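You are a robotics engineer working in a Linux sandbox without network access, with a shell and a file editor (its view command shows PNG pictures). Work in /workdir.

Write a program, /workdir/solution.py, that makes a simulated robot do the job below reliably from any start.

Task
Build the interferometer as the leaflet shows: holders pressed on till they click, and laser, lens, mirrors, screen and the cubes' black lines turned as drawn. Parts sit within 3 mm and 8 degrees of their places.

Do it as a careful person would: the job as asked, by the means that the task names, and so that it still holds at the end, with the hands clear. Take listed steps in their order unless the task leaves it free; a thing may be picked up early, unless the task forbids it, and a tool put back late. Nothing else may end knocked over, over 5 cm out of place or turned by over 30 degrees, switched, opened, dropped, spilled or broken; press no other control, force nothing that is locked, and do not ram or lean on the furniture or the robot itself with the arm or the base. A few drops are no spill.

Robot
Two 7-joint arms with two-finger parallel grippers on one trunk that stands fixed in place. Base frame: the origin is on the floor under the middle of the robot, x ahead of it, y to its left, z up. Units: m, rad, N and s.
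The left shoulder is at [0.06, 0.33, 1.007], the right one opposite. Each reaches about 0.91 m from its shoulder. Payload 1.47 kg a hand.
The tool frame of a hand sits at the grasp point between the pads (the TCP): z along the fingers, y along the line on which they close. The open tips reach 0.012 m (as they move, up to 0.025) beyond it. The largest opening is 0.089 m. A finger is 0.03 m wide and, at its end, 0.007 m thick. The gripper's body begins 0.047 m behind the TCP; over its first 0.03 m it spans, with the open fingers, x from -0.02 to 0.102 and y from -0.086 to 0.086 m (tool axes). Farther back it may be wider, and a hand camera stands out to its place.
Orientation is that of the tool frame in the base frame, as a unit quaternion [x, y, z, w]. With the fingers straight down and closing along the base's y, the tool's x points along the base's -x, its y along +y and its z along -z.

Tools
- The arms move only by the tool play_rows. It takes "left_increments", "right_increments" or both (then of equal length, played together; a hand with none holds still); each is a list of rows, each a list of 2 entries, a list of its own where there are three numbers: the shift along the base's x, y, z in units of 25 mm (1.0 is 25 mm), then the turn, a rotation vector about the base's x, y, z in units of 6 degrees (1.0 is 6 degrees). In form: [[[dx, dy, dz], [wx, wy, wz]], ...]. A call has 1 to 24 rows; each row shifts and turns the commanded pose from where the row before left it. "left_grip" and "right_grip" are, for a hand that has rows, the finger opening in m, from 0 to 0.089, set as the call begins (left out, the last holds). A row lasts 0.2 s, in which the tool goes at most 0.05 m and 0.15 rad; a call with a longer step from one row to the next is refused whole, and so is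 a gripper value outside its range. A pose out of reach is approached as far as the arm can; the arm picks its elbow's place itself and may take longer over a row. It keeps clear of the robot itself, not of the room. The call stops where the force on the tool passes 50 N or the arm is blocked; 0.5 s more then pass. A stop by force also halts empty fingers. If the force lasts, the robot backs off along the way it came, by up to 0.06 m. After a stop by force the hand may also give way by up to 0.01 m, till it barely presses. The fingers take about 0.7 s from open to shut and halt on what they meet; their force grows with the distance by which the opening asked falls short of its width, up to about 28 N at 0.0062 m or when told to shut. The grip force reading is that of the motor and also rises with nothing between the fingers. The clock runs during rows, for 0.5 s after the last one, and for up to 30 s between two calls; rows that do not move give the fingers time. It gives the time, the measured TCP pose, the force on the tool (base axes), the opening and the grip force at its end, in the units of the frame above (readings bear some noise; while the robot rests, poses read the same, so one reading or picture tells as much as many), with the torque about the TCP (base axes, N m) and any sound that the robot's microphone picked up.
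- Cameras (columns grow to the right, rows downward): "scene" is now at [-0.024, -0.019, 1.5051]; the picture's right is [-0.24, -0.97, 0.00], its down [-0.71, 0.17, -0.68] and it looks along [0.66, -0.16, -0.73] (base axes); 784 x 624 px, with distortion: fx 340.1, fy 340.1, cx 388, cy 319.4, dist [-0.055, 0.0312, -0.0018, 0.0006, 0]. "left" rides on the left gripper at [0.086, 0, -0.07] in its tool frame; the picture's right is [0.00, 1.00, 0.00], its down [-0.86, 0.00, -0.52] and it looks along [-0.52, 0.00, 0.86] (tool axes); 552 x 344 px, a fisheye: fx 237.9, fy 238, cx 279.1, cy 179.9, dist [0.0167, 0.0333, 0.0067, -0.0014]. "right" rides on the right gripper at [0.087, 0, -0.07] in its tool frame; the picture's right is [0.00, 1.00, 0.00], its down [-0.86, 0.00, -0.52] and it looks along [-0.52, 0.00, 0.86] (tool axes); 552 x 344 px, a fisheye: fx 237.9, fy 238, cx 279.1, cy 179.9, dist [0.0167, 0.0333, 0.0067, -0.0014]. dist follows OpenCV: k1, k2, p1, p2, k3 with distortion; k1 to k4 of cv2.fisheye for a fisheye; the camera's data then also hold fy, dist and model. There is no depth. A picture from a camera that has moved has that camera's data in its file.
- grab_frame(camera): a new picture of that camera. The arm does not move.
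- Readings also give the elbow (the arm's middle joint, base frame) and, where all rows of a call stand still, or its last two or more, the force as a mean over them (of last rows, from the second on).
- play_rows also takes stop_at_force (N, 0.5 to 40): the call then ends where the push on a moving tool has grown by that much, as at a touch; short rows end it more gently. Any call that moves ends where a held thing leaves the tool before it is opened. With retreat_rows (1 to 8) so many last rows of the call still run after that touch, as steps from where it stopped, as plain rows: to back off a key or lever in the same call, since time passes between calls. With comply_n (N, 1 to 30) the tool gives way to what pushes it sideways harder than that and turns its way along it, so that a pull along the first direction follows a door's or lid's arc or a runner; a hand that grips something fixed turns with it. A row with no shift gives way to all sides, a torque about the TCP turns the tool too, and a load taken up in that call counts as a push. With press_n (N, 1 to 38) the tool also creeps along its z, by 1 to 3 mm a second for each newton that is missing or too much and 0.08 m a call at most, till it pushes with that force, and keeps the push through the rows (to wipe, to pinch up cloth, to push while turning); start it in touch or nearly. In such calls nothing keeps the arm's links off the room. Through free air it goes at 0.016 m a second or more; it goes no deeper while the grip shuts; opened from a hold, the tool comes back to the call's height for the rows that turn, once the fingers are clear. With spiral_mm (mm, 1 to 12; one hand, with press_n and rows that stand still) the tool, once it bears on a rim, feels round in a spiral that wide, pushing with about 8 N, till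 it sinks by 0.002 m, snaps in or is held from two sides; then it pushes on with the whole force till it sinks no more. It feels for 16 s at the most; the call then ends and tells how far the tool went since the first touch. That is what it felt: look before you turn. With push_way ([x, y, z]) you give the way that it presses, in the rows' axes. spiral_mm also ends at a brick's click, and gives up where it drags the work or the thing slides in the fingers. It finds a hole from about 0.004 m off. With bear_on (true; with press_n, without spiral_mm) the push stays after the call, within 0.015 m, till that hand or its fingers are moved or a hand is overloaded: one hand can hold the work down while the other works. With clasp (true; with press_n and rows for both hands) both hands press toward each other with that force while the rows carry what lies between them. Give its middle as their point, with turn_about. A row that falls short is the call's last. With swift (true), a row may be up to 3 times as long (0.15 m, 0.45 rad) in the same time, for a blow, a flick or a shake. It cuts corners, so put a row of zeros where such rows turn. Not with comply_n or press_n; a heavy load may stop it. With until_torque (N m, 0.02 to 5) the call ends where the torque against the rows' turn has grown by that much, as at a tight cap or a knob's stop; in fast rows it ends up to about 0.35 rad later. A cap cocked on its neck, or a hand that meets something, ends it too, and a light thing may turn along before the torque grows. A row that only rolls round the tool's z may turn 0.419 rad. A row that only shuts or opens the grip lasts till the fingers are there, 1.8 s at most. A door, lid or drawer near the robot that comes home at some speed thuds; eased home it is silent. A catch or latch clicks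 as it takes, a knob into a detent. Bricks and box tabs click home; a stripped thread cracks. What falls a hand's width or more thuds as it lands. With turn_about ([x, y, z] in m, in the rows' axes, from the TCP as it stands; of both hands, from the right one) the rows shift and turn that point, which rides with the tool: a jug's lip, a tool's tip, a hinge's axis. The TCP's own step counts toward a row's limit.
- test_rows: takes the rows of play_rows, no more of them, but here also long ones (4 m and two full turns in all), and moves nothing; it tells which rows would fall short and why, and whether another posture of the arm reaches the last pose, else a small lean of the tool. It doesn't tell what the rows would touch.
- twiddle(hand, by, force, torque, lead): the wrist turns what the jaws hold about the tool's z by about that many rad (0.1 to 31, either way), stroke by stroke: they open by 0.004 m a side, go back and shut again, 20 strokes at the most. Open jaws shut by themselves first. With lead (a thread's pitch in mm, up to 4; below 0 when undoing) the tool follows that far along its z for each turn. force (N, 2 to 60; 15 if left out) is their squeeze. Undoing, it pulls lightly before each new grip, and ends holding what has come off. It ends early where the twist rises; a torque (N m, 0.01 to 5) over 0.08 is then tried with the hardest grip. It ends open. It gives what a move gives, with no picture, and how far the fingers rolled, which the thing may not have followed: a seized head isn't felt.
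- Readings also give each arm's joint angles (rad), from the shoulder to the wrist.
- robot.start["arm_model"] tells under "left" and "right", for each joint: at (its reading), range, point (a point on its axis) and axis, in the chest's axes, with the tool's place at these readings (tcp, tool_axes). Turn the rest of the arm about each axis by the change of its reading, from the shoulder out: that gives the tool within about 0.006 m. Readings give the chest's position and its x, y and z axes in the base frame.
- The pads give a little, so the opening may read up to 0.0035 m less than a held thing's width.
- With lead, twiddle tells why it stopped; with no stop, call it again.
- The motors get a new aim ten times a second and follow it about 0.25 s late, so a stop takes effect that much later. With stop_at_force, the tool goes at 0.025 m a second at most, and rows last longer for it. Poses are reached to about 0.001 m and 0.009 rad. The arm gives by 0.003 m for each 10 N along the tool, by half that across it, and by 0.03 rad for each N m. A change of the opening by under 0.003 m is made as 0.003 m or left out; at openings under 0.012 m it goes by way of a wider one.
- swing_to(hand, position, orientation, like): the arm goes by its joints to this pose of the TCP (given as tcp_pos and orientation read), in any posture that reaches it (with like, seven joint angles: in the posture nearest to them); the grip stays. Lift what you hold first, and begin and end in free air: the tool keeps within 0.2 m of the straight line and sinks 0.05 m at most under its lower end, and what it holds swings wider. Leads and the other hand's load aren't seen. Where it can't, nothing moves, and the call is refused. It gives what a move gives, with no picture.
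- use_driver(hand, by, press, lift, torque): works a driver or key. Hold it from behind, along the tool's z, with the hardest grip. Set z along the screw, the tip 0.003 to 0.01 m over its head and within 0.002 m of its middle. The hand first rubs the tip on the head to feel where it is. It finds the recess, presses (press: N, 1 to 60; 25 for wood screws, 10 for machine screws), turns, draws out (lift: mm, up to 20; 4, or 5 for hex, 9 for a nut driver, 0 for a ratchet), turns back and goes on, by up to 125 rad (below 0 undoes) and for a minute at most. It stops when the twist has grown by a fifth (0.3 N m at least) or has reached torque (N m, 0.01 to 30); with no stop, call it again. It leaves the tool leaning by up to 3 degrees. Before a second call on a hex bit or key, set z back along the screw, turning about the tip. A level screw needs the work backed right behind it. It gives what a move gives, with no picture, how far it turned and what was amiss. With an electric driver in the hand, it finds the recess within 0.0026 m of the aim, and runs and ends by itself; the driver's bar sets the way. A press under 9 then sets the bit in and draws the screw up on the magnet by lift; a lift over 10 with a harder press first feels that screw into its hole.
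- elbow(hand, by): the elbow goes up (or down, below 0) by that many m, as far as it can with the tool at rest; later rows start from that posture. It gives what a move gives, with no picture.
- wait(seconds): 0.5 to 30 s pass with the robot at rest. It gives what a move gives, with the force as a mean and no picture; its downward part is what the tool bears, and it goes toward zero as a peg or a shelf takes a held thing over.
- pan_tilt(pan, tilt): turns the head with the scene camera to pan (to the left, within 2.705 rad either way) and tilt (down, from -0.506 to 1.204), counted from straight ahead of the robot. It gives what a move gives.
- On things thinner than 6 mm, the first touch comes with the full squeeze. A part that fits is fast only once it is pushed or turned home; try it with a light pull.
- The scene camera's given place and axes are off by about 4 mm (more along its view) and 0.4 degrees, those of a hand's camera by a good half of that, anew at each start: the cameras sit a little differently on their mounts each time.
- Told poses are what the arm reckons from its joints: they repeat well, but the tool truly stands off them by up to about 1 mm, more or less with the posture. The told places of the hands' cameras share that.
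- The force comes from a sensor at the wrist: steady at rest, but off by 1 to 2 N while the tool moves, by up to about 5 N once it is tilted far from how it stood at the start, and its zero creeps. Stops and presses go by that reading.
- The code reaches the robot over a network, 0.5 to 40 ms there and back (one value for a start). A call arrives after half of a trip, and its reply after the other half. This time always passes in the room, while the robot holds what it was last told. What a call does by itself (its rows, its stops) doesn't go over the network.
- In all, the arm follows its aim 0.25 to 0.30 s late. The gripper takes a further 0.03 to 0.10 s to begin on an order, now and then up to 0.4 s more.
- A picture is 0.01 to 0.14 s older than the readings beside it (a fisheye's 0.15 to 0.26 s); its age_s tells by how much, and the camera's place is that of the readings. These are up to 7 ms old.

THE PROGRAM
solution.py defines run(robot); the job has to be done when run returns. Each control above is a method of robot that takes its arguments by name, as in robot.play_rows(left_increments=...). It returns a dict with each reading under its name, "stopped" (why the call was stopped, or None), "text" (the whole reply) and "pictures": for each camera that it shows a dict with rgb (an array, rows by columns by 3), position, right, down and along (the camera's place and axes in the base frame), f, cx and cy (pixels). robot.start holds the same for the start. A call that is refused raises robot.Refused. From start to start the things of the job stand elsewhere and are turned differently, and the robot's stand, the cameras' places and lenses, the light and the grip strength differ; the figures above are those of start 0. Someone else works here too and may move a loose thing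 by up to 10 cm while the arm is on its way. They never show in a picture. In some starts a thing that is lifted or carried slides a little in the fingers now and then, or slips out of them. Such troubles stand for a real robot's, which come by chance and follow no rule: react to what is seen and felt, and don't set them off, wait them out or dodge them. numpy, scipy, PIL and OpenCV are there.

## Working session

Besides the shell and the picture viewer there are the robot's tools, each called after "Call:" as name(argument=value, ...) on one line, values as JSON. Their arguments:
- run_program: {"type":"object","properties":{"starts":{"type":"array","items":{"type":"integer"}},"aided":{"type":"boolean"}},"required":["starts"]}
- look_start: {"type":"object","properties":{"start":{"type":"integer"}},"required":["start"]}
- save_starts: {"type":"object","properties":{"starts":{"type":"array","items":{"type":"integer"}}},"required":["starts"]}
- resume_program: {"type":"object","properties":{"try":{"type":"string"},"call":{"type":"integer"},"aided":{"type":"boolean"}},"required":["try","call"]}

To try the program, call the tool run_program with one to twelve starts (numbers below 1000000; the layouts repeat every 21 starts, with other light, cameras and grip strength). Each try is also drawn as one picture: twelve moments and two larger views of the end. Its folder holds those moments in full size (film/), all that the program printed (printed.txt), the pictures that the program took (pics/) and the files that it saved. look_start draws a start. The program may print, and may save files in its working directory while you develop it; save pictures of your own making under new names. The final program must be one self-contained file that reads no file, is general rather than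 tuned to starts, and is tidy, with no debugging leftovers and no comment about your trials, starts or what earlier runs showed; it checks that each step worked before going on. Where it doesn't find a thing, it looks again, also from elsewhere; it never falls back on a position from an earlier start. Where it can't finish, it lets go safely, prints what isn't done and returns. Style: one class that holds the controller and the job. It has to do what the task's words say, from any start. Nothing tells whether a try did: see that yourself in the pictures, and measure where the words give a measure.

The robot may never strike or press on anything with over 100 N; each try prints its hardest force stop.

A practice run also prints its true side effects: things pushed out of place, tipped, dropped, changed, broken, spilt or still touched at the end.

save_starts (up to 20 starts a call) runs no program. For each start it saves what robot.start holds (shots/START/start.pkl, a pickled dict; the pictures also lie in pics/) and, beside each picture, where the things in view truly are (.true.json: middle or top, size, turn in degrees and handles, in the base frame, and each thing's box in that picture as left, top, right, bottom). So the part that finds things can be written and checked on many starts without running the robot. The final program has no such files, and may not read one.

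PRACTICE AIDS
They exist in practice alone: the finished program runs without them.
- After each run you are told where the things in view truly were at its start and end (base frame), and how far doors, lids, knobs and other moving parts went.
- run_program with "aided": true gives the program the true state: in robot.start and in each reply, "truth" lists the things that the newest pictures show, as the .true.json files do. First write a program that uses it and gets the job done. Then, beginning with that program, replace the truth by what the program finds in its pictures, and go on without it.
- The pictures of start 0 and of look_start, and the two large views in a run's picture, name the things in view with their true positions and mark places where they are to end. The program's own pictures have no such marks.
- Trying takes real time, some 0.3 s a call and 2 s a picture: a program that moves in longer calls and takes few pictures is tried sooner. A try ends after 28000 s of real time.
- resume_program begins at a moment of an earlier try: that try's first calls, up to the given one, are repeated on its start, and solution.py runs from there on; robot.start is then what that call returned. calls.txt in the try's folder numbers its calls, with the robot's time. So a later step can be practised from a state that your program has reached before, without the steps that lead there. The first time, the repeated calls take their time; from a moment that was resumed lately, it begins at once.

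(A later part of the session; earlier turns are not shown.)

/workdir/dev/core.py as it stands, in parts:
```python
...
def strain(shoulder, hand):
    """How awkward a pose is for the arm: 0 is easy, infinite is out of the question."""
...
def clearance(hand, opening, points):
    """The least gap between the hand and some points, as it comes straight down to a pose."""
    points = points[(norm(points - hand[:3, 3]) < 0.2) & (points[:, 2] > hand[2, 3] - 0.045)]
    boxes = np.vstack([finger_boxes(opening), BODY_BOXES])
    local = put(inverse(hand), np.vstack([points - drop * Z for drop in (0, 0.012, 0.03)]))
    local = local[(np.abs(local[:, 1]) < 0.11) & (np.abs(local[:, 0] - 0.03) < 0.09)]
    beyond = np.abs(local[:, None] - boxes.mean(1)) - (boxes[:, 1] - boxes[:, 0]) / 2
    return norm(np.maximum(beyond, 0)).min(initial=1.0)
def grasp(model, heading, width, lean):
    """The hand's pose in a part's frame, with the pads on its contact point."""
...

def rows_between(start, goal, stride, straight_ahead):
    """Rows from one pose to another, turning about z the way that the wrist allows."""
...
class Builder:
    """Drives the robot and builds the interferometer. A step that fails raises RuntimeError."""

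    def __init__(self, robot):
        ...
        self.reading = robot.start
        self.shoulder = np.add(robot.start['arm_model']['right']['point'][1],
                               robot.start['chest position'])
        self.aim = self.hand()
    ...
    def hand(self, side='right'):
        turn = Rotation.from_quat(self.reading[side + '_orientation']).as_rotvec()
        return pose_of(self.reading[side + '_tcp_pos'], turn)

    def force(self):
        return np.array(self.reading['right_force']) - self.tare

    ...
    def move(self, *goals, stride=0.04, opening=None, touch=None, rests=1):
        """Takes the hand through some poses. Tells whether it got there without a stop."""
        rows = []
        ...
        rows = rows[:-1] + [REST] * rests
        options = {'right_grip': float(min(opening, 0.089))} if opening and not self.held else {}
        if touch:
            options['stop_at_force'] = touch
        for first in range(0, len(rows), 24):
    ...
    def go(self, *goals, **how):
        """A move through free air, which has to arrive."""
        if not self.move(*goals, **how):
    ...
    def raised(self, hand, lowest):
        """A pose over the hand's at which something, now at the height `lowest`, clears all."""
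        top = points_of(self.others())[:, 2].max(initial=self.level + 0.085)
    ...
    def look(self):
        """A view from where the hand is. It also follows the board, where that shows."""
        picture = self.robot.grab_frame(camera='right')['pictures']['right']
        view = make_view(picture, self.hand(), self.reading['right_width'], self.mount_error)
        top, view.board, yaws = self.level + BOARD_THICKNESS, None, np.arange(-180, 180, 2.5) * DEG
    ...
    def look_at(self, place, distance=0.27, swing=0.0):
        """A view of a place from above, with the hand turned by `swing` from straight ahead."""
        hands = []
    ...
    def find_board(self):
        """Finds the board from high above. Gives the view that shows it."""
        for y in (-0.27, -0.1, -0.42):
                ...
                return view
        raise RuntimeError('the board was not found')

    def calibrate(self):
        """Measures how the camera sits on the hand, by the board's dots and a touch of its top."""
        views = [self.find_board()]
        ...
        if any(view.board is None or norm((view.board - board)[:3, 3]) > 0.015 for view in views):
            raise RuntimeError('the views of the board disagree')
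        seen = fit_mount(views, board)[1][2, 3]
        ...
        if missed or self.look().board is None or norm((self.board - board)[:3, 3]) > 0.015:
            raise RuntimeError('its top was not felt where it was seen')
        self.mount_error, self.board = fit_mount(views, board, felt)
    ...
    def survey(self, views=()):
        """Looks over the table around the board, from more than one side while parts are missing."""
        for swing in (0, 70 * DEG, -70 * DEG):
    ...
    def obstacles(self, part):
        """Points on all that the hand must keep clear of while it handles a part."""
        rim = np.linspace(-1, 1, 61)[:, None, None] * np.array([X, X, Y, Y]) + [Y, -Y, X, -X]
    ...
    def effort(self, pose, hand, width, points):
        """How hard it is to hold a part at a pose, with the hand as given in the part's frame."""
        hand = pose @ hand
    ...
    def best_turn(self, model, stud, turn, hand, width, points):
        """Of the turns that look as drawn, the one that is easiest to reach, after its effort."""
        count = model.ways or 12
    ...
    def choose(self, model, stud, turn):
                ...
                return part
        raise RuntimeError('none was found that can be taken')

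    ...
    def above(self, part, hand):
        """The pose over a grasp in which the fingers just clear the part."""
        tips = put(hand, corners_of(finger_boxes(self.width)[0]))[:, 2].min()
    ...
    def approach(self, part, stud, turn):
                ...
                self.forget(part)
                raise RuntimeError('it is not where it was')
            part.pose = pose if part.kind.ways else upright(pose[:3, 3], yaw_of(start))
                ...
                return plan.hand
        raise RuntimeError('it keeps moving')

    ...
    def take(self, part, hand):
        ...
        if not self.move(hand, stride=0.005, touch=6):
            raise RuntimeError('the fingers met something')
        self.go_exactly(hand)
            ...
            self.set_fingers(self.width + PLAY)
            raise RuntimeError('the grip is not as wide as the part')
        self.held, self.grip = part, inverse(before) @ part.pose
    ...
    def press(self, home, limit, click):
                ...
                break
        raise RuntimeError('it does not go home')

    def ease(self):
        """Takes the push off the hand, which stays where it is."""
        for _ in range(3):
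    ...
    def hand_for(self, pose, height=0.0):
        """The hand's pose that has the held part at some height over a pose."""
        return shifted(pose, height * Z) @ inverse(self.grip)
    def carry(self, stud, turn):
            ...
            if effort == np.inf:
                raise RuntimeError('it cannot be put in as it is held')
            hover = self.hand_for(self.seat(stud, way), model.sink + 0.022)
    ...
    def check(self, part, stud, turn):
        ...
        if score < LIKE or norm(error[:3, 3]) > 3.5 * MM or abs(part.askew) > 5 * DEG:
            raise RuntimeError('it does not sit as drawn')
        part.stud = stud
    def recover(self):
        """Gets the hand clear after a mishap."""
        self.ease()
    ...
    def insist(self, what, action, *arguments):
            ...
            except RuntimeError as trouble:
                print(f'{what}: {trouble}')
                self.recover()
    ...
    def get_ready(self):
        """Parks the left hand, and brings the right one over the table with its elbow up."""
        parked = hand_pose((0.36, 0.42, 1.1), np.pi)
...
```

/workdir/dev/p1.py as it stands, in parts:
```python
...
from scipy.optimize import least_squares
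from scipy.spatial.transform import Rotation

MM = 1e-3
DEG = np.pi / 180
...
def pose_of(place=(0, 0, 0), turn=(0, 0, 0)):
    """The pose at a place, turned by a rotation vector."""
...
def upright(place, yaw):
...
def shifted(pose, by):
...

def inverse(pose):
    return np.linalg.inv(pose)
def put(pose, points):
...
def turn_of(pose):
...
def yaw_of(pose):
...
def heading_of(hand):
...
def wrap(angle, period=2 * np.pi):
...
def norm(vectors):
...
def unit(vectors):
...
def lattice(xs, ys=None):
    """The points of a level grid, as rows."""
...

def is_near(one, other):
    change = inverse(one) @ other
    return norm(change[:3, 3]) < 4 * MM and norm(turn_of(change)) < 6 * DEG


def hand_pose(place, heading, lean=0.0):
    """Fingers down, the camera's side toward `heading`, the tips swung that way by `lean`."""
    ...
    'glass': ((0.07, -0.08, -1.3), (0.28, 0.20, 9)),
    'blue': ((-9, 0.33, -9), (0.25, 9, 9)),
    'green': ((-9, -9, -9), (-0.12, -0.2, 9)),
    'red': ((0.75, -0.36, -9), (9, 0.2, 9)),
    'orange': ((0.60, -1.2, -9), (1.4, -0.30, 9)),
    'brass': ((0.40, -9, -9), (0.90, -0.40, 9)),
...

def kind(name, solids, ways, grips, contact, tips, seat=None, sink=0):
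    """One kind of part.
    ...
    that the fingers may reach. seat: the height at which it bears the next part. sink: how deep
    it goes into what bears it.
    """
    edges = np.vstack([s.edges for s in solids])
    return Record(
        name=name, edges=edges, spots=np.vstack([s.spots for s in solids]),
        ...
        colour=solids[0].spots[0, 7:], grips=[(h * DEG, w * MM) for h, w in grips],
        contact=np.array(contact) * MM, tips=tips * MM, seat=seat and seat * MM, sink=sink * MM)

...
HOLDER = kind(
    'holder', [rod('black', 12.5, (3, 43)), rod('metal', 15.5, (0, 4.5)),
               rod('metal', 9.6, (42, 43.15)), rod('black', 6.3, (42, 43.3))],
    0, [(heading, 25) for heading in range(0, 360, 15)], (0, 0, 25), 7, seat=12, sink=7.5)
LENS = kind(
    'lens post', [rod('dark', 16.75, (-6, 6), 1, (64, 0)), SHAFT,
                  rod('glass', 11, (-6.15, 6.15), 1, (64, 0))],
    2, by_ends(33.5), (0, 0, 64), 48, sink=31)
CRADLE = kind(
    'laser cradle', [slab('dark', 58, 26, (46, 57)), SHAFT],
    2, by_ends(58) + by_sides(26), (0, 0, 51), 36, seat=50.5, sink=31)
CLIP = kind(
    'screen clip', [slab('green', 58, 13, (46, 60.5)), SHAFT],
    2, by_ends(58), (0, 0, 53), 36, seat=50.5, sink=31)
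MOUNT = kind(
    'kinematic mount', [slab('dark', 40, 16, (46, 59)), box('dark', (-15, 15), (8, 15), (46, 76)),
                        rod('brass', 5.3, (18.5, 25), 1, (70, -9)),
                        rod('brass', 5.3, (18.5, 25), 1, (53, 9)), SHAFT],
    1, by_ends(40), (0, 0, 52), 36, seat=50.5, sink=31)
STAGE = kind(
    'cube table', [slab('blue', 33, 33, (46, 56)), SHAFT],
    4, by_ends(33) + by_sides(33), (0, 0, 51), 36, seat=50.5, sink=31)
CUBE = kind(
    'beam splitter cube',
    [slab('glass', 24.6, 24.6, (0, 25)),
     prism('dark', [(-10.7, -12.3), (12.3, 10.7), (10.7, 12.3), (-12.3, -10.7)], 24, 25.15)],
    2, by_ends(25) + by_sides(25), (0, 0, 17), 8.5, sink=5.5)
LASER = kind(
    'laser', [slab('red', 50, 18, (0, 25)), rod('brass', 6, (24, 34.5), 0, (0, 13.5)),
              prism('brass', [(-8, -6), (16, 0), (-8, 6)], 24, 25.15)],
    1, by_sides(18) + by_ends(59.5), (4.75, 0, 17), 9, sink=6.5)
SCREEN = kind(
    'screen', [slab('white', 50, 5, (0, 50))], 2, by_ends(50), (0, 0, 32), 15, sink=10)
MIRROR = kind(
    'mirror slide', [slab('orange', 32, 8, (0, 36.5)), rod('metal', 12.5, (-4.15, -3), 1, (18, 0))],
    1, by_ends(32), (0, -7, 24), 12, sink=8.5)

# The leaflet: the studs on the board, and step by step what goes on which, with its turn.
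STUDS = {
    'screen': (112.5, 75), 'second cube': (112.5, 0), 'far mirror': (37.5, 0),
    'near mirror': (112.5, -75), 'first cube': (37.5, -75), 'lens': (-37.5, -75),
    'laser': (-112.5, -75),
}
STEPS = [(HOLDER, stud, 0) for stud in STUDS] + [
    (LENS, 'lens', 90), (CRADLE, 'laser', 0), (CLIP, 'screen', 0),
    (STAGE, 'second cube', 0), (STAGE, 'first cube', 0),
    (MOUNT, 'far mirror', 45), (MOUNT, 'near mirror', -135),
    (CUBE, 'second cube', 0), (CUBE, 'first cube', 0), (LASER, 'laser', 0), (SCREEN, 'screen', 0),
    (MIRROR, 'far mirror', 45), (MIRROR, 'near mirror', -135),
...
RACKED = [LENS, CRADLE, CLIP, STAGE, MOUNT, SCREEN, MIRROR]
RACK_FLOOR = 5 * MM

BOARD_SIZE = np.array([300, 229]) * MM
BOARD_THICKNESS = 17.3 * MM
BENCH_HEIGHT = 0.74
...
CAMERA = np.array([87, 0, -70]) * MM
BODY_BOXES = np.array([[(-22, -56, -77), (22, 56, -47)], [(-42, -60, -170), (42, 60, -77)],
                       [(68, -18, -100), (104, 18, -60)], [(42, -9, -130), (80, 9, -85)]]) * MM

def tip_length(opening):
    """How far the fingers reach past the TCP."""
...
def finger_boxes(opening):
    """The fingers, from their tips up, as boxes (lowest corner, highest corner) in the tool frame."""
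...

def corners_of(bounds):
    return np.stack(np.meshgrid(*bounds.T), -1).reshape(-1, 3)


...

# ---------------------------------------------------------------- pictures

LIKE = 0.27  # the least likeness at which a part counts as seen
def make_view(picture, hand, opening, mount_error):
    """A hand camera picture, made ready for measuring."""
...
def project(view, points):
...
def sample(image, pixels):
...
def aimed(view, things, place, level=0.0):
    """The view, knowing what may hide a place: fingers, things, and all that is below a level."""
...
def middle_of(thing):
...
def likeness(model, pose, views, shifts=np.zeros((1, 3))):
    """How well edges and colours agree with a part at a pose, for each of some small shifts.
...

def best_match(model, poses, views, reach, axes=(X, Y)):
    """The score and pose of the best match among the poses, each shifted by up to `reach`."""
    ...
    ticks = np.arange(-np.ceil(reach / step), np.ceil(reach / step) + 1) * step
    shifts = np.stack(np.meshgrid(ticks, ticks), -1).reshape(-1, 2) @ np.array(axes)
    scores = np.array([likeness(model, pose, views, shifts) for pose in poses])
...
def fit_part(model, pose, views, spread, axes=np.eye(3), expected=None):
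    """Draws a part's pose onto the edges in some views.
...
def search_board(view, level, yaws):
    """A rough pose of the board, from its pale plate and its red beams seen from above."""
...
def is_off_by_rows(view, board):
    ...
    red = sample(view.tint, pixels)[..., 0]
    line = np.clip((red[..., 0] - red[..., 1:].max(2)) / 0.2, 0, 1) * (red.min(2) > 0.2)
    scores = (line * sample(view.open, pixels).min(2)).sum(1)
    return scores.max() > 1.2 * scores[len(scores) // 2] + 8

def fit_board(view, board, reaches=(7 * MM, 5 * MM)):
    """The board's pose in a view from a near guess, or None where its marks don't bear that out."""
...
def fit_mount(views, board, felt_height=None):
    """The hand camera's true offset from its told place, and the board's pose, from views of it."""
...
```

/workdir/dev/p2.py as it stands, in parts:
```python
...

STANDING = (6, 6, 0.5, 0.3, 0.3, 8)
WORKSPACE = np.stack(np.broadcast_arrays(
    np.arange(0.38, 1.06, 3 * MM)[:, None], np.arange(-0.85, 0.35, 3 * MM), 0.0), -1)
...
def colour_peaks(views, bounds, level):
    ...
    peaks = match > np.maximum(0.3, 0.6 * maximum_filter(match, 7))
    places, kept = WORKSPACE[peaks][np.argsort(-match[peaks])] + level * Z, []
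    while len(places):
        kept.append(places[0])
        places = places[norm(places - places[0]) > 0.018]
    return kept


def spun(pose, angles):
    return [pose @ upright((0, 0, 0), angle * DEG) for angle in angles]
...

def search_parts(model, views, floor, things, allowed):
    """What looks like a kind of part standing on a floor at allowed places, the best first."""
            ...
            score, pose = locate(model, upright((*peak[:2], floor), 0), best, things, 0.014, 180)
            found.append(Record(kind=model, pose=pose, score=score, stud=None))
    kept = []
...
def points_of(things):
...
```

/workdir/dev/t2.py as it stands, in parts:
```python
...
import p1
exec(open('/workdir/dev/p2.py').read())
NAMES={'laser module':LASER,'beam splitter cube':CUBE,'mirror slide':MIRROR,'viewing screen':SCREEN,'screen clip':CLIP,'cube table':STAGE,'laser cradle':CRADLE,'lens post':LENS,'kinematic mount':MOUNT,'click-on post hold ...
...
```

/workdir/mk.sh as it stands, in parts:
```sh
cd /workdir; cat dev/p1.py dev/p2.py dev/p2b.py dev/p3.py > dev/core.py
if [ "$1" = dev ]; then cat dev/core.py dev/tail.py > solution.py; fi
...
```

```bash
cd /workdir && mkdir -p dev/old && cp dev/p1.py dev/p2.py dev/p2b.py dev/p3.py dev/tail.py dev/old/ && python3 - <<'EOF'
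import re
s=open('dev/p1.py').read()
def rep(a,b):
    global s
    assert s.count(a)==1,(a,s.count(a)); s=s.replace(a,b)
rep("from scipy.spatial.transform","from scipy.spatial import ConvexHull\nfrom scipy.spatial.transform")
rep('''def inverse(pose):''','''def turned(pose, about, turn):
    """The pose after a turn about a point, given as a rotation vector."""
    return pose_of(about, turn) @ shifted(pose, -about)


def inverse(pose):''')
rep('''def hand_pose(''','''def is_standing(pose):
    return pose[2, 2] > np.cos(12 * DEG)


def hand_pose(''')
rep("""'blue': ((-9, 0.33, -9), (0.25, 9, 9)),""","""'blue': ((-9, 0.33, -9), (0.32, 9, 9)),""")
rep("""'green': ((-9, -9, -9), (-0.12, -0.2, 9)),""","""'green': ((-9, -9, -9), (0.0, -0.25, 9)),""")
rep("""'red': ((0.75, -0.36, -9), (9, 0.2, 9)),""","""'red': ((0.88, -0.8, -9), (9, 0.2, 9)),""")
rep("""'orange': ((0.60, -1.2, -9), (1.4, -0.30, 9)),""","""'orange': ((0.58, -9, -9), (1.2, -0.30, 9)),""")
rep('''def kind(name,''','''def resting_poses(points, ways):
    """The poses in which a body may lie on a floor, the upright one first."""
    planes, poses = ConvexHull(points).equations, []
    gaps = -planes @ [*points.mean(0), 1]
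    for down in [-Z, Z, X, Y, -X, -Y][:{1: 6, 2: 4}.get(ways, 3)]:
        *normal, offset = planes[np.argmax(planes[:, :3] @ down / gaps)]
        poses.append(pose_of(-offset * Z, Rotation.align_vectors(-Z, normal)[0].as_rotvec()))
    return poses


def kind(name,''')
rep('''    it goes into what bears it.
    """
    edges = np.vstack([s.edges for s in solids])
''','''    it goes into what bears it. The first solid is its body, by whose colour it is found.
    """
    edges, body = np.vstack([s.edges for s in solids]), solids[0].edges[:, 2]
''')
rep('''        contact=np.array(contact) * MM, tips=tips * MM, seat=seat and seat * MM, sink=sink * MM)''',
'''        contact=np.array(contact) * MM, tips=tips * MM, seat=seat and seat * MM, sink=sink * MM,
        middle=np.array([contact[0] * MM, 0, (body.min() + body.max()) / 2]),
        rests=resting_poses(edges[:, :3], ways))''')
a=s.index("STEPS = [(HOLDER"); b=s.index("RACK_FLOOR =")
s=s[:a]+'''STEPS = [Record(kind=model, stud=stud, turn=turn * DEG) for model, stud, turn in [
    *[(HOLDER, stud, 0) for stud in STUDS],
    (LENS, 'lens', 90), (CRADLE, 'laser', 0), (CLIP, 'screen', 0),
    (STAGE, 'second cube', 0), (STAGE, 'first cube', 0),
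    (MOUNT, 'far mirror', 45), (MOUNT, 'near mirror', -135),
    (CUBE, 'second cube', 0), (CUBE, 'first cube', 0), (LASER, 'laser', 0), (SCREEN, 'screen', 0),
    (MIRROR, 'far mirror', 45), (MIRROR, 'near mirror', -135),
]]
KINDS = [STAGE, CLIP, LASER, MIRROR, CUBE, CRADLE, MOUNT, HOLDER, LENS, SCREEN]
POSTS = [LENS, CRADLE, CLIP, STAGE, MOUNT]
RACKED = POSTS + [SCREEN, MIRROR]
'''+s[b:]
rep('''                       [(68, -18, -100), (104, 18, -60)], [(42, -9, -130), (80, 9, -85)]]) * MM''',
'''                       [(68, -18, -100), (104, 18, -60)], [(42, -9, -130), (80, 9, -85)],
                       [(-45, -45, -290), (45, 45, -170)]]) * MM''')
rep('''def corners_of(bounds):
    return np.stack(np.meshgrid(*bounds.T), -1).reshape(-1, 3)
''','''def corners_of(boxes):
    """The corners of a box or of several, as rows."""
    return boxes[..., list(np.ndindex(2, 2, 2)), [0, 1, 2]].reshape(-1, 3)


def hand_boxes(opening):
    return np.vstack([finger_boxes(opening), BODY_BOXES])
''')
rep('''    shifts = np.stack(np.meshgrid(ticks, ticks), -1).reshape(-1, 2) @ np.array(axes)''',
'''    shifts = np.stack(np.meshgrid(*[ticks] * len(axes)), -1).reshape(-1, len(axes)) @ axes''')
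rep("def best_match(model, poses, views, reach, axes=(X, Y)):","def best_match(model, poses, views, reach, axes=np.array([X, Y])):")
rep('''    line = np.clip((red[..., 0] - red[..., 1:].max(2)) / 0.2, 0, 1) * (red.min(2) > 0.2)
    scores = (line * sample(view.open, pixels).min(2)).sum(1)
    return scores.max() > 1.2 * scores[len(scores) // 2] + 8''','''    line = np.clip((red[..., 0] - red[..., 1:].max(2)) / 0.2, 0, 1) * (red.min(2) > 0.2)
    scores = (line * sample(view.open, pixels).min(2)).sum(1)
    return scores.max() > 1.2 * scores[len(scores) // 2] + 16''')
open('dev/p1.py','w').write(s)

s=open('dev/p2.py').read()
rep("STANDING = (6, 6, 0.5, 0.3, 0.3, 8)\n","""# How many mm and degrees a part may be off, along and about x, y and z.
RESTING, SEATED, LEANING = (6, 6, 0.5, 0.3, 0.3, 8), (0.7, 0.7, 3, 0.5, 0.5, 8), (4, 4, 4, 5, 5, 5)
""")
a=s.index("def spun("); b=s.index("def search_parts")
s=s[:a]+'''def spun(model, pose, angles):
    """A part's pose, turned about the vertical by each of some angles in degrees."""
    return [turned(pose, put(pose, model.middle), angle * DEG * Z) for angle in angles]


def locate(model, pose, views, things, reach, swing, spread=RESTING):
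    """The score and pose of the best match within `reach` and `swing` degrees of a pose."""
    rim = pose[2, 3] + model.sink if model in RACKED and is_standing(pose) else 0.0
    views = [aimed(view, things, put(pose, model.middle), rim) for view in views]
    if abs(pose[2, 2]) > 0.99:
        swing = min(swing, 180 / model.ways) if model.ways else 0
    poses = spun(model, pose, np.arange(-swing, swing + 1, 10))
    score, pose = best_match(model, poses, views, reach)
    if score < 0.2:
        return score, pose
    pose = best_match(model, spun(model, pose, (-5, -2.5, 0, 2.5, 5)), views, 2 * MM)[1]
    pose = fit_part(model, pose, views, spread)
    return likeness(model, pose, views)[0], pose


def locate_leaning(model, pose, views, things):
    """The score and pose of the best match near a pose, for a part that may lie anyhow."""
    views, score = [aimed(view, things, put(pose, model.middle)) for view in views], 0
    for angle in (14, 9, 5):
        for _ in range(6):
            poses = [turned(pose, put(pose, model.middle), angle * DEG * axis)
                     for axis in (0 * X, X, Y, Z, -X, -Y, -Z)]
            before, (score, pose) = score, best_match(model, poses, views, 4 * MM, np.eye(3))
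            if score < before + 0.005:
                break
    pose = fit_part(model, pose, views, LEANING)
    return likeness(model, pose, views)[0], pose


def without(view, things):
    """The view, with what it shows of some things counted as covered."""
    view = Record(**{**vars(view), 'open': view.open.copy()})
    for thing in things:
        pixels = project(view, points_of([thing]))
        cv2.fillConvexPoly(view.open, cv2.convexHull(np.int32(pixels)), 0)
    return view


'''+s[b:]
rep("found.append(Record(kind=model, pose=pose, score=score, stud=None))","found.append(Record(kind=model, pose=pose, score=score, step=None))")
s+='''

def settled(part):
    """A part's pose, made quite upright if it stands."""
    if not is_standing(part.pose):
        return part.pose
    contact = part.kind.contact
    return upright(put(part.pose, contact), yaw_of(part.pose)) @ pose_of(-contact)
'''
open('dev/p2.py','w').write(s)

s=open('dev/p2b.py').read()
rep('''    points = points[(norm(points - hand[:3, 3]) < 0.2) & (points[:, 2] > hand[2, 3] - 0.045)]
    boxes = np.vstack([finger_boxes(opening), BODY_BOXES])
''','''    points = points[(norm(points - hand[:3, 3]) < 0.3) & (points[:, 2] > hand[2, 3] - 0.045)]
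    boxes = hand_boxes(opening)
''')
rep('''    local = local[(np.abs(local[:, 1]) < 0.11) & (np.abs(local[:, 0] - 0.03) < 0.09)]
''','''    local = local[(np.abs(local - [0.03, 0, -0.14]) < [0.09, 0.11, 0.18]).all(1)]
''')
rep('''def rows_between(''','''def pinch(model, heading, width, lean, rests):
    """The hand's pose in a part's frame, and how far within the pads the part's middle then is.

    rests tells for each pose of the part how far below its middle the fingers may reach.
    """
    hand = hand_pose(model.middle, heading, lean)
    spots = lattice(np.arange(-14, 15) * MM, np.arange(1, 17) * MM)[:, :2]
    margins = np.minimum(15 * MM - np.abs(spots[:, 0]), spots[:, 1]) - 0.01 * np.abs(spots[:, 0])
    for pose, depth in rests:
        aside, across, along = -(pose @ hand)[2, :3]
        reach = spots @ [aside, along] + 15 * MM * abs(aside) + (width / 2 + 7 * MM) * abs(across)
        margins[reach > depth] = 0
    x, past = spots[margins.argmax()]
    return hand @ pose_of((x, 0, past - tip_length(width))), margins.max()


def rows_between(''')
open('dev/p2b.py','w').write(s)
EOF
cat > dev/p3.py <<'EOF'


# ---------------------------------------------------------------- the job

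REST = [[0.0, 0.0, 0.0], [0.0, 0.0, 0.0]]
PLAY = 14 * MM  # how much wider than a part the fingers open
TRIES = 12
OVERVIEW = [(-0.25, 0.02), (-0.03, -0.15), (0.28, -0.08), (0.24, 0.1)]  # in the board's frame


class Builder:
    """Drives the robot and builds the interferometer. A step that fails raises RuntimeError."""

    def __init__(self, robot):
        self.robot = robot
        self.reading = robot.start
        self.shoulder = np.add(robot.start['arm_model']['right']['point'][1],
                               robot.start['chest position'])
        self.aim = self.hand()
        self.tare = np.zeros(3)
        self.mount_error = np.eye(4)
        self.level = BENCH_HEIGHT
        self.board = self.bench = self.leaflet = None
        self.parts, self.sockets, self.last_seen = [], [], []
        self.held = self.grip = self.width = None
        self.misses = 0

    # ------------------------------------------------------------ moving

    def hand(self, side='right'):
        turn = Rotation.from_quat(self.reading[side + '_orientation']).as_rotvec()
        return pose_of(self.reading[side + '_tcp_pos'], turn)

    def force(self):
        return np.array(self.reading['right_force']) - self.tare

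    def bearing(self, place):
        return np.arctan2(*(place - self.shoulder)[1::-1])

    def move(self, *goals, stride=0.04, opening=None, touch=None, rests=1):
        """Takes the hand through some poses. Tells whether it got there without a stop."""
        rows = []
        for goal in goals:
            ahead = self.bearing((self.aim[:3, 3] + goal[:3, 3]) / 2)
            rows += rows_between(self.aim, goal, stride, ahead) + [REST]
            self.aim = goal
        rows = rows[:-1] + [REST] * rests
        options = {'right_grip': float(min(opening, 0.089))} if opening and not self.held else {}
        if touch:
            options['stop_at_force'] = touch
        for first in range(0, len(rows), 24):
            self.reading = self.robot.play_rows(right_increments=rows[first:first + 24], **options)
            if self.reading['stopped']:
                self.aim = self.hand()
                return False
        return True

    def go(self, *goals, **how):
        """A move through free air, which has to arrive."""
        if not self.move(*goals, **how):
            raise RuntimeError(self.reading['stopped'])
        error = inverse(self.aim) @ self.hand()
        self.aim = self.aim @ pose_of(error[:3, 3] / 2, turn_of(error) / 2)

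    def go_exactly(self, goal, tolerance=0.8 * MM, **how):
        for _ in range(3):
            error = inverse(goal) @ self.hand()
            if norm(error[:3, 3]) > tolerance or norm(turn_of(error)) > tolerance / 0.1:
                self.go(goal, **how)

    def set_fingers(self, opening):
        self.reading = self.robot.play_rows(
            right_increments=[REST] * 3, right_grip=float(min(opening, 0.089)))

    def others(self, part=None):
        return [other for other in self.parts if other is not part and other is not self.held]

    def raised(self, hand, lowest):
        """A pose over the hand's at which something, now at the height `lowest`, clears all."""
        tops = [part.pose[2, 3] + part.kind.height * part.pose[2, 2] for part in self.others()]
        return shifted(hand, max(0, max(tops + [self.level + 0.085]) + 0.015 - lowest) * Z)

    def clear(self, hand):
        """A pose over the hand's at which the hand and what it holds are above all things."""
        points = put(hand, corners_of(hand_boxes(0.03)))
        if self.held:
            points = np.vstack([points, put(hand @ self.grip, self.held.kind.edges[:, :3])])
        return self.raised(hand, points[:, 2].min())

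    def travel(self, goal, **how):
        """Up, across and down to a pose. A hand that leans far straightens up for the way."""
        ends = [self.aim, goal]
        way = [self.clear(end) for end in ends]
        if max(end[2, 2] for end in ends) > -np.cos(47 * DEG):
            way[1:1] = [self.clear(hand_pose(end[:3, 3], heading_of(end))) for end in way]
        way = [pose for pose in way if not any(np.allclose(pose, end, atol=MM) for end in ends)]
        self.go(*way, goal, rests=3, **how)
        self.tare = np.array(self.reading['right_force'])

    def ease(self):
        """Takes the push off the hand, which stays where it is."""
        for _ in range(3):
            if norm(self.force()) > 3:
                self.move(self.hand(), stride=0.006)

    # ------------------------------------------------------------ looking

    def look(self):
        """A view from where the hand is. It also follows the board, where that shows."""
        picture = self.robot.grab_frame(camera='right')['pictures']['right']
        view = make_view(picture, self.hand(), self.reading['right_width'], self.mount_error)
        top, view.board, yaws = self.level + BOARD_THICKNESS, None, np.arange(-180, 180, 2.5) * DEG
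        if self.board is not None:
            view.board = fit_board(view, upright((*self.board[:2, 3], top), yaw_of(self.board)))
            yaws = yaws[np.abs(wrap(yaws - yaw_of(self.board))) < 45 * DEG]
        if view.board is None:
            view.board = fit_board(view, search_board(view, top, yaws), (9 * MM, 7 * MM, 5 * MM))
        if view.board is not None:
            self.set_board(view.board)
        return view

    def set_board(self, board):
        for part in self.parts:
            if part.step:
                part.pose = board @ inverse(self.board) @ part.pose
        self.board = board

    def look_at(self, place, distance=0.27, swing=0.0):
        """A view of a place from above, with the hand turned by `swing` from straight ahead."""
        hands = []
        for lean in np.arange(10, 46, 5) * DEG:
            hand = hand_pose(place, self.bearing(place) + swing, lean)
            hands.append(hand @ pose_of(-CAMERA - distance * unit(np.array([-0.3, 0, 0.95]))))
        costs = [min(strain(self.shoulder, hand), 99) + 0.05 * i for i, hand in enumerate(hands)]
        self.travel(self.clear(hands[np.argmin(costs)]), opening=0.089)
        return self.look()

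    def look_around(self, place, distance):
        """Views of a place from three sides, beginning with the one that the hand is nearest to."""
        side = np.sign(wrap(heading_of(self.aim) - self.bearing(place))) or 1
        return [self.look_at(place, distance, side * swing * DEG) for swing in (80, 0, -80)]

    def on_board(self, x, y, z=0.0):
        return put(self.board, np.array([x, y, z]))

    def find_board(self):
        """Finds the board from high above. Gives the view that shows it."""
        for y in (-0.27, -0.1, -0.42):
            self.travel(self.clear(hand_pose((0.66, y, 1.05), 0, 20 * DEG)), opening=0.089)
            view = self.look()
            if view.board is not None:
                return view
        raise RuntimeError('the board was not found')

    def calibrate(self):
        """Measures how the camera sits on the hand, by the board's dots and a touch of its top."""
        views = [self.find_board()]
        board = upright(self.board[:3, 3], yaw_of(self.board))
        for swing in (-100, 100, 0):
            hand = hand_pose(put(board, np.array([0, -0.05, 0.16])),
                             yaw_of(board) + (90 + swing) * DEG)
            self.go(hand, rests=3)
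            views.append(self.look())
        if any(view.board is None or norm((view.board - board)[:3, 3]) > 0.015 for view in views):
            raise RuntimeError('the views of the board disagree')
        seen = fit_mount(views, board)[1][2, 3]
        top = shifted(hand, (seen + tip_length(0.02) - hand[2, 3]) * Z)
        self.go(shifted(top, 0.012 * Z), opening=0.02)
        missed = self.move(shifted(top, -0.012 * Z), stride=0.004, touch=3)
        felt = self.hand()[2, 3] - tip_length(0.02)
        self.go(shifted(hand, -0.04 * Z), opening=0.089, rests=3)
        if missed or self.look().board is None or norm((self.board - board)[:3, 3]) > 0.015:
            raise RuntimeError('its top was not felt where it was seen')
        self.mount_error, self.board = fit_mount(views, board, felt)
        self.level = self.board[2, 3] - BOARD_THICKNESS
        for view in views:
            view.pose = view.told @ self.mount_error
        return views

    def is_on_board(self, points, margin=0.0):
        return (np.abs(put(inverse(self.board), points)[..., :2]) < BOARD_SIZE / 2 + margin).all(-1)

    def is_on_bench(self, place, margin=0.008):
        return cv2.pointPolygonTest(self.bench, tuple(map(float, place[:2])), True) > margin

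    def floor_under(self, points):
        return self.level + BOARD_THICKNESS * self.is_on_board(points)

    def loose(self, model):
        return [part for part in self.parts if part.kind is model and not part.step]

    def missing(self, model):
        return (sum(step.kind is model for step in STEPS)
                - sum(part.kind is model for part in self.parts))

    def search(self, model, views):
        """Adds what the views show of a kind's missing parts, standing beside the board."""
        mirrors = np.array([part.pose[:2, 3] for part in self.loose(MIRROR)])

        def allowed(place):
            if model is SCREEN and len(mirrors) and norm(mirrors - place[:2]).min() > 0.13:
                return False
            return self.is_on_bench(place) and not self.is_on_board(place)

        floor = self.level + (RACK_FLOOR if model in RACKED else 0)
        self.parts += search_parts(model, views, floor, self.parts, allowed)[:self.missing(model)]

    def survey(self, views):
        """Looks over the table around the board, from more than one side while parts are missing."""
        for swing in (0, 70 * DEG, -70 * DEG):
            views = views + [self.look_at(self.on_board(*spot), swing=swing) for spot in OVERVIEW]
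            if self.bench is None:
                self.bench = bench_outline(views, self.level)
                self.leaflet = leaflet_points(views, self.board, self.level)
            for model in KINDS:
                if self.missing(model):
                    self.search(model, views)
            if not any(self.missing(model) for model in KINDS):
                break
        self.sockets = [Record(kind=p.kind, pose=settled(p)) for p in self.parts if p.kind in RACKED]

    def lose(self, part):
        self.parts = [other for other in self.parts if other is not part]
        self.last_seen.insert(0, np.array([*middle_of(part)[:2], self.level]))

    def free_sockets(self, model):
        """The poses in the racks that would take a kind of part and are empty."""
        return [socket.pose for socket in self.sockets
                if (socket.kind is model or (socket.kind in POSTS and model in POSTS))
                and not any(norm((p.pose - socket.pose)[:3, 3]) < 0.01 for p in self.others())]

    def match_anyhow(self, step, views, place, radius):
        """The score and pose of the best match for a step's part, resting anyhow near a place."""
        model, uncovered = step.kind, [without(view, self.parts) for view in views]
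        guesses = [self.drawn(step)] + self.free_sockets(model)
        for level in (self.level, self.level + BOARD_THICKNESS):
            peaks = [peak for peak in colour_peaks(uncovered, model.colour, level + 0.01)
                     if norm((peak - place)[:2]) < radius and self.is_on_bench(peak, 0)
                     and self.floor_under(peak) == level]
            guesses += [shifted(rest, np.array([*(peak - put(rest, model.middle))[:2], level]))
                        for peak in peaks[:20] for rest in model.rests[model in POSTS:]]
        return max([locate(model, guess, views, self.parts, 0.012, 180) for guess in guesses
                    if norm((put(guess, model.middle) - place)[:2]) < radius] + [(0, None)],
                   key=lambda match: match[0])

    def find(self, step):
        """Looks for a part that has gone: around where it was last seen, then everywhere."""
        best = Record(kind=step.kind, score=LIKE, pose=None, step=None)
        for place in self.last_seen[:1] + [self.on_board(*s) for s in [(0, 0)] + OVERVIEW]:
            score, pose = self.match_anyhow(step, self.look_around(place, 0.27), place, 0.17)
            if score > 0.6 * LIKE:
                place = put(pose, step.kind.middle)
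                views = self.look_around(place, 0.18)
                score, pose = self.match_anyhow(step, views, place, 0.03)
            if score > 0.6 * LIKE:
                leaning = locate_leaning(step.kind, pose, views, self.parts)
                score, pose = leaning if leaning[0] > score + 0.07 else (score, pose)
            if score > best.score:
                best.score, best.pose = score, pose
            if best.score > 1.5 * LIKE:
                break
        if best.pose is not None:
            self.parts.append(best)

    # ------------------------------------------------------------ planning

    def stack(self, stud):
        """What has been built on a stud, from the holder up."""
        return sorted((part for part in self.parts if part.step and part.step.stud == stud),
                      key=lambda part: part.pose[2, 3])

    def undone(self):
        return [step for step in STEPS if not any(part.step is step for part in self.parts)]

    def drawn(self, step, spin=0.0):
        """The pose that the leaflet gives to a step's part, turned on by `spin`."""
        height = sum(below.kind.seat for below in STEPS[:STEPS.index(step)]
                     if below.stud == step.stud)
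        place = self.on_board(*np.multiply(STUDS[step.stud], MM)) + height * Z
        return upright(place, yaw_of(self.board) + step.turn + spin)

    def obstacles(self, part):
        """Points on all that the hand must keep clear of while it handles a part."""
        rim = np.linspace(-1, 1, 61)[:, None, None] * np.array([X, X, Y, Y]) + [Y, -Y, X, -X]
        edge = put(self.board, rim.reshape(-1, 3) * [*BOARD_SIZE / 2, 0]) - 4 * MM * Z
        racks = [put(socket.pose, lattice((-0.01, 0, 0.01)) + 0.7 * socket.kind.sink * Z)
                 for socket in self.sockets]
        return np.vstack([self.leaflet, edge, *racks, points_of(self.others(part))])

    def effort(self, pose, hand, width, points):
        """How hard it is to hold a part at a pose, with the hand as given in the part's frame."""
        hand = pose @ hand
        effort = max(strain(self.shoulder, h) for h in (hand, self.raised(hand, pose[2, 3])))
        if effort == np.inf:
            return effort
        corners = corners_of(hand_boxes(width + PLAY))
        heights = put(hand, corners)[:, 2] - self.floor_under(put(hand, corners))
        if (heights < np.where(corners[:, 2] < -0.03, 5 * MM, -MM)).any():
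            return np.inf
        own = norm((points - pose[:3, 3])[:, :2]) < 0.033
        own &= (points[:, 2] < pose[2, 3] + 0.026) & is_standing(pose)
        if clearance(hand, width, points[own]) < 0.8 * MM:
            return np.inf
        gap = clearance(hand, width + PLAY, points[~own])
        return np.inf if gap < 2 * MM else effort + (max(0, 12 * MM - gap) / (4 * MM)) ** 2

    def best_spin(self, step, hand, width, points):
        """Of the turns that look as drawn, the one that is easiest to reach, after its effort."""
        return min((self.effort(self.drawn(step, spin), hand, width, points), spin)
                   for spin in np.linspace(0, 2 * np.pi, step.kind.ways or 12, endpoint=False))

    def plan_fit(self, step, start, points):
        """The best way to take a standing part so that it can be put in its place, or None."""
        best = Record(cost=np.inf)
        for lean in np.arange(0, 46, 2.5) * DEG:
            for heading, width in step.kind.grips:
                hand, cost = grasp(step.kind, heading, width, lean), lean / (8 * DEG)
                if cost < best.cost:
                    cost += self.effort(start, hand, width, points)
                if cost < best.cost:
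                    cost += self.best_spin(step, hand, width, points)[0]
                if cost < best.cost:
                    best = Record(cost=cost, hand=hand, width=width, stopover=None)
        return best if best.cost < np.inf else None

    def resting_places(self, step, points):
        """For each way that a step's part can rest, the poses in which it may be set down."""
        spots = lattice(np.arange(0.45, 0.9, 0.02), np.arange(-0.8, 0.2, 0.02)) + self.level * Z
        spots = spots[[self.is_on_bench(spot, 0.06) for spot in spots]]
        spots = spots[~self.is_on_board(spots, 0.04)]
        room = KDTree(points[:, :2]).query(spots[:, :2])[0]
        merit = np.minimum(room, 0.1) - 0.15 * np.abs(norm((spots - self.shoulder)[:, :2]) - 0.58)
        spots = spread_out(spots[np.argsort(-merit)][np.sort(-merit) < -0.025], 0.06)[:6]
        for rest in step.kind.rests:
            places = [shifted(rest, spot) for spot in spots]
            if step.kind in POSTS and is_standing(rest):
                places = [self.drawn(step)] + self.free_sockets(step.kind)[:3]
            yield [pose for place in places for pose in spun(step.kind, place, range(0, 360, 30))]

    def holds(self, model, start, goal, points):
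        """Ways to take a part so that it can also rest as at a goal, the easiest first."""
        rests, holds = [], []
        for pose in (start, goal):
            middle = put(pose, model.middle)
            rests.append((pose, min(17 * MM, middle[2] - self.floor_under(middle) - 0.3 * MM)))
        for heading, width in model.grips:
            for lean in np.arange(-180, 180, 5) * DEG:
                rises = np.array([pose[2] @ hand_pose(Z, heading, lean) for pose in (start, goal)])
                if rises[:, 2].max() < -0.3 and np.abs(rises[:, 1]).max() < 0.45:
                    hand, margin = pinch(model, heading, width, lean, rests)
                    if margin > 0:
                        cost = 4 * MM / margin + 6 * ((1 + rises[:, 2]) + np.abs(rises[:, 1])).sum()
                        cost += self.effort(start, hand, width, points)
                        holds.append(Record(cost=cost, hand=hand, width=width))
        return sorted((hold for hold in holds if hold.cost < np.inf), key=lambda hold: hold.cost)

    def stopovers(self, holds, goals, points):
        """The pairs of a hold and a pose to set the part down in, the easiest first."""
        plans = [Record(cost=hold.cost + self.effort(goal, hold.hand, hold.width, points),
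                        hand=hold.hand, width=hold.width, stopover=goal)
                 for hold in holds for goal in goals]
        return sorted((plan for plan in plans if plan.cost < np.inf), key=lambda plan: plan.cost)

    def plan_from(self, step, start, points, stops):
        """The first move of a way to get a part to its place with so many stopovers, or None."""
        if not stops:
            return self.plan_fit(step, start, points) if is_standing(start) else None
        for goals in list(self.resting_places(step, points))[:1 if stops == 1 else None]:
            holds = self.holds(step.kind, start, goals[0], points)[:8] if goals else []
            plans = self.stopovers(holds, goals, points)
            for plan in list({id(plan.stopover): None or plan for plan in plans[:40][::-1]}.values())[::-1][:6]:
                if self.plan_from(step, plan.stopover, points, stops - 1):
                    return plan
        return None

    def plan(self, part, step):
        """How to take a part: straight to its place, or first to where it can be taken better."""
        points = self.obstacles(part)
        plans = (self.plan_from(step, settled(part), points, stops) for stops in range(4))
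        return next(filter(None, plans), None)

    def choose(self, step):
        """The part for a step: one that is on the board already, else the farthest that stands."""
        def rank(part):
            place = put(part.pose, part.kind.middle)
            return (not self.is_on_board(place), not is_standing(part.pose),
                    -norm((place - self.shoulder)[:2]))

        if self.missing(step.kind):
            self.find(step)
        for part in sorted(self.loose(step.kind), key=rank):
            plan = self.plan(part, step)
            if plan:
                return part, plan
        raise RuntimeError('none was found that can be taken')

    # ------------------------------------------------------------ handling

    def above(self, part, hand):
        """The pose over a grasp in which the fingers just clear the part."""
        tips = put(hand, corners_of(finger_boxes(self.width)))[:, 2].min()
        return shifted(hand, (points_of([part])[:, 2].max() + 0.018 - tips) * Z)

    def approach(self, step):
        """Brings the open hand over a part for a step and measures it. Gives it and its plan."""
        for _ in range(4):
            part, plan = self.choose(step)
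            model, start, board, self.width = step.kind, settled(part), self.board, plan.width
            self.travel(self.above(part, start @ plan.hand), opening=self.width + PLAY)
            view, guesses, spread = self.look(), [start], RESTING
            if model is MIRROR and is_standing(start):
                guesses = spun(model, start, (0, 180))
            if model is MOUNT and is_standing(start):
                spread = (6, 6, 0.5, 2, 0.5, 8)
            score, pose = max((locate(model, guess, [view], self.others(part), 0.008, 10, spread)
                               for guess in guesses), key=lambda match: match[0])
            if score < LIKE:
                self.lose(part)
                raise RuntimeError('it is not where it was')
            part.pose = pose
            if model is HOLDER and is_standing(start):
                part.pose = upright(pose[:3, 3], yaw_of(start))
            if is_near(start, settled(part)) and is_near(board, self.board):
                return part, plan
        raise RuntimeError('it keeps moving')

    def is_gripping(self):
        return abs(self.reading['right_width'] - self.width) < 2.5 * MM

    def take(self, part, hand):
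        """Grips a part that lies under the open hand."""
        hand = settled(part) @ hand
        if not self.move(self.above(part, hand), hand, stride=0.005, touch=6):
            raise RuntimeError('the fingers met something')
        self.go_exactly(hand, 1.2 * MM)
        grip = inverse(self.hand()) @ part.pose
        self.set_fingers(self.width - 0.01)
        if not self.is_gripping():
            self.set_fingers(self.width + PLAY)
            raise RuntimeError('the grip is not as wide as the part')
        self.held, self.misses = part, 0
        self.grip = shifted(grip, -put(grip, part.kind.middle)[1] * Y)

    def measure_grip(self, view, doubt=0.1):
        """Measures how the held part sits between the fingers, where it may have slid down."""
        model, expected, across = self.held.kind, view.hand @ self.grip, view.hand[:3, 1]
        ahead = unit(np.cross(across, Z))
        axes, pivot = np.c_[ahead, across, np.cross(ahead, across)], put(expected, model.contact)
        views = [aimed(view, [], pivot)]
        poses = [shifted(turned(expected, pivot, angle * DEG * across), -5 * MM * Z)
                 for angle in range(-9, 10, 3)]
        slid = best_match(model, poses, views, 0.011, axes.T[2:])[1]
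        slid = fit_part(model, slid, views, (1, 0.3, 2, 0.3, 2, 1), axes)
        kept = fit_part(model, expected, views, (0.7, 0.3, 0.7, 0.3, 0.7, 1), axes)
        kept_score, slid_score = (likeness(model, pose, views)[0] for pose in (kept, slid))
        if max(kept_score, slid_score) > LIKE:
            self.grip = inverse(view.hand) @ (slid if slid_score > kept_score + doubt else kept)

    def hand_for(self, pose, height=0.0):
        """The hand's pose that has the held part at some height over a pose."""
        return shifted(pose, height * Z) @ inverse(self.grip)

    def hover(self, pose):
        """Brings the held part over a pose and measures it there. Gives the view."""
        self.travel(self.hand_for(pose, self.held.kind.sink + 0.022), stride=0.03)
        if not self.is_gripping():
            raise RuntimeError('it has slipped out')
        view = self.look()
        self.measure_grip(view)
        self.held.pose = view.hand @ self.grip
        return view

    def seat(self, step, spin):
        """The pose in which a step's part goes onto what stands on its stud."""
        goal, below = self.drawn(step, spin), self.stack(step.stud)
        if len(below) < 2:
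            return goal
        post = below[-1]
        place = put(post.pose, post.kind.seat * Z)
        return upright((*place[:2], goal[2, 3]), yaw_of(goal) + self.askew(post))

    def askew(self, part):
        """How far a part is turned from the way that its step has it."""
        return wrap(yaw_of(part.pose) - yaw_of(self.drawn(part.step)), 2 * np.pi / part.kind.ways)

    def sees_seat(self, step, view):
        """Whether a view shows what is to bear the held part. It notes a post that has turned."""
        below = self.stack(step.stud)
        if not below:
            return view.board is not None
        base = below[-1]
        things = self.others(base) + [self.held]
        score, pose = locate(base.kind, base.pose, [view], things, 0.002, 30, SEATED)
        if score > 1.5 * LIKE and base.kind.ways and not is_near(base.pose, pose, 3 * DEG):
            base.pose = pose
        return view.board is not None or score > 1.5 * LIKE

    def carry(self, step):
        """Brings the held part over its place and measures both. Gives the turn to put it in with."""
        for attempt in range(4):
            effort, spin = self.best_spin(step, inverse(self.grip), self.width,
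                                          self.obstacles(self.held))
            if effort == np.inf:
                raise RuntimeError('it cannot be put in as it is held')
            seat = self.seat(step, spin)
            if not self.sees_seat(step, self.hover(seat)) and not attempt:
                self.find_board()
            elif is_near(seat, self.seat(step, spin)):
                return spin
        raise RuntimeError('it keeps moving')

    def lower(self, pose):
        """Lowers the held part till it rests at a pose."""
        def short():
            return self.hand()[2, 3] - self.hand_for(pose)[2, 3]

        slack = max(0.6 * self.held.kind.sink, 3 * MM)
        self.go_exactly(self.hand_for(pose, self.held.kind.sink + 0.004), stride=0.01)
        for touch in (6, 9, 12):
            before = short()
            self.move(self.hand_for(pose, -4 * MM), stride=0.005, touch=touch)
            if not self.is_gripping():
                raise RuntimeError('it has slipped out')
            if short() < 2 * MM or short() > before - MM:
                break
        if short() > slack:
            self.measure_grip(self.look(), doubt=0)
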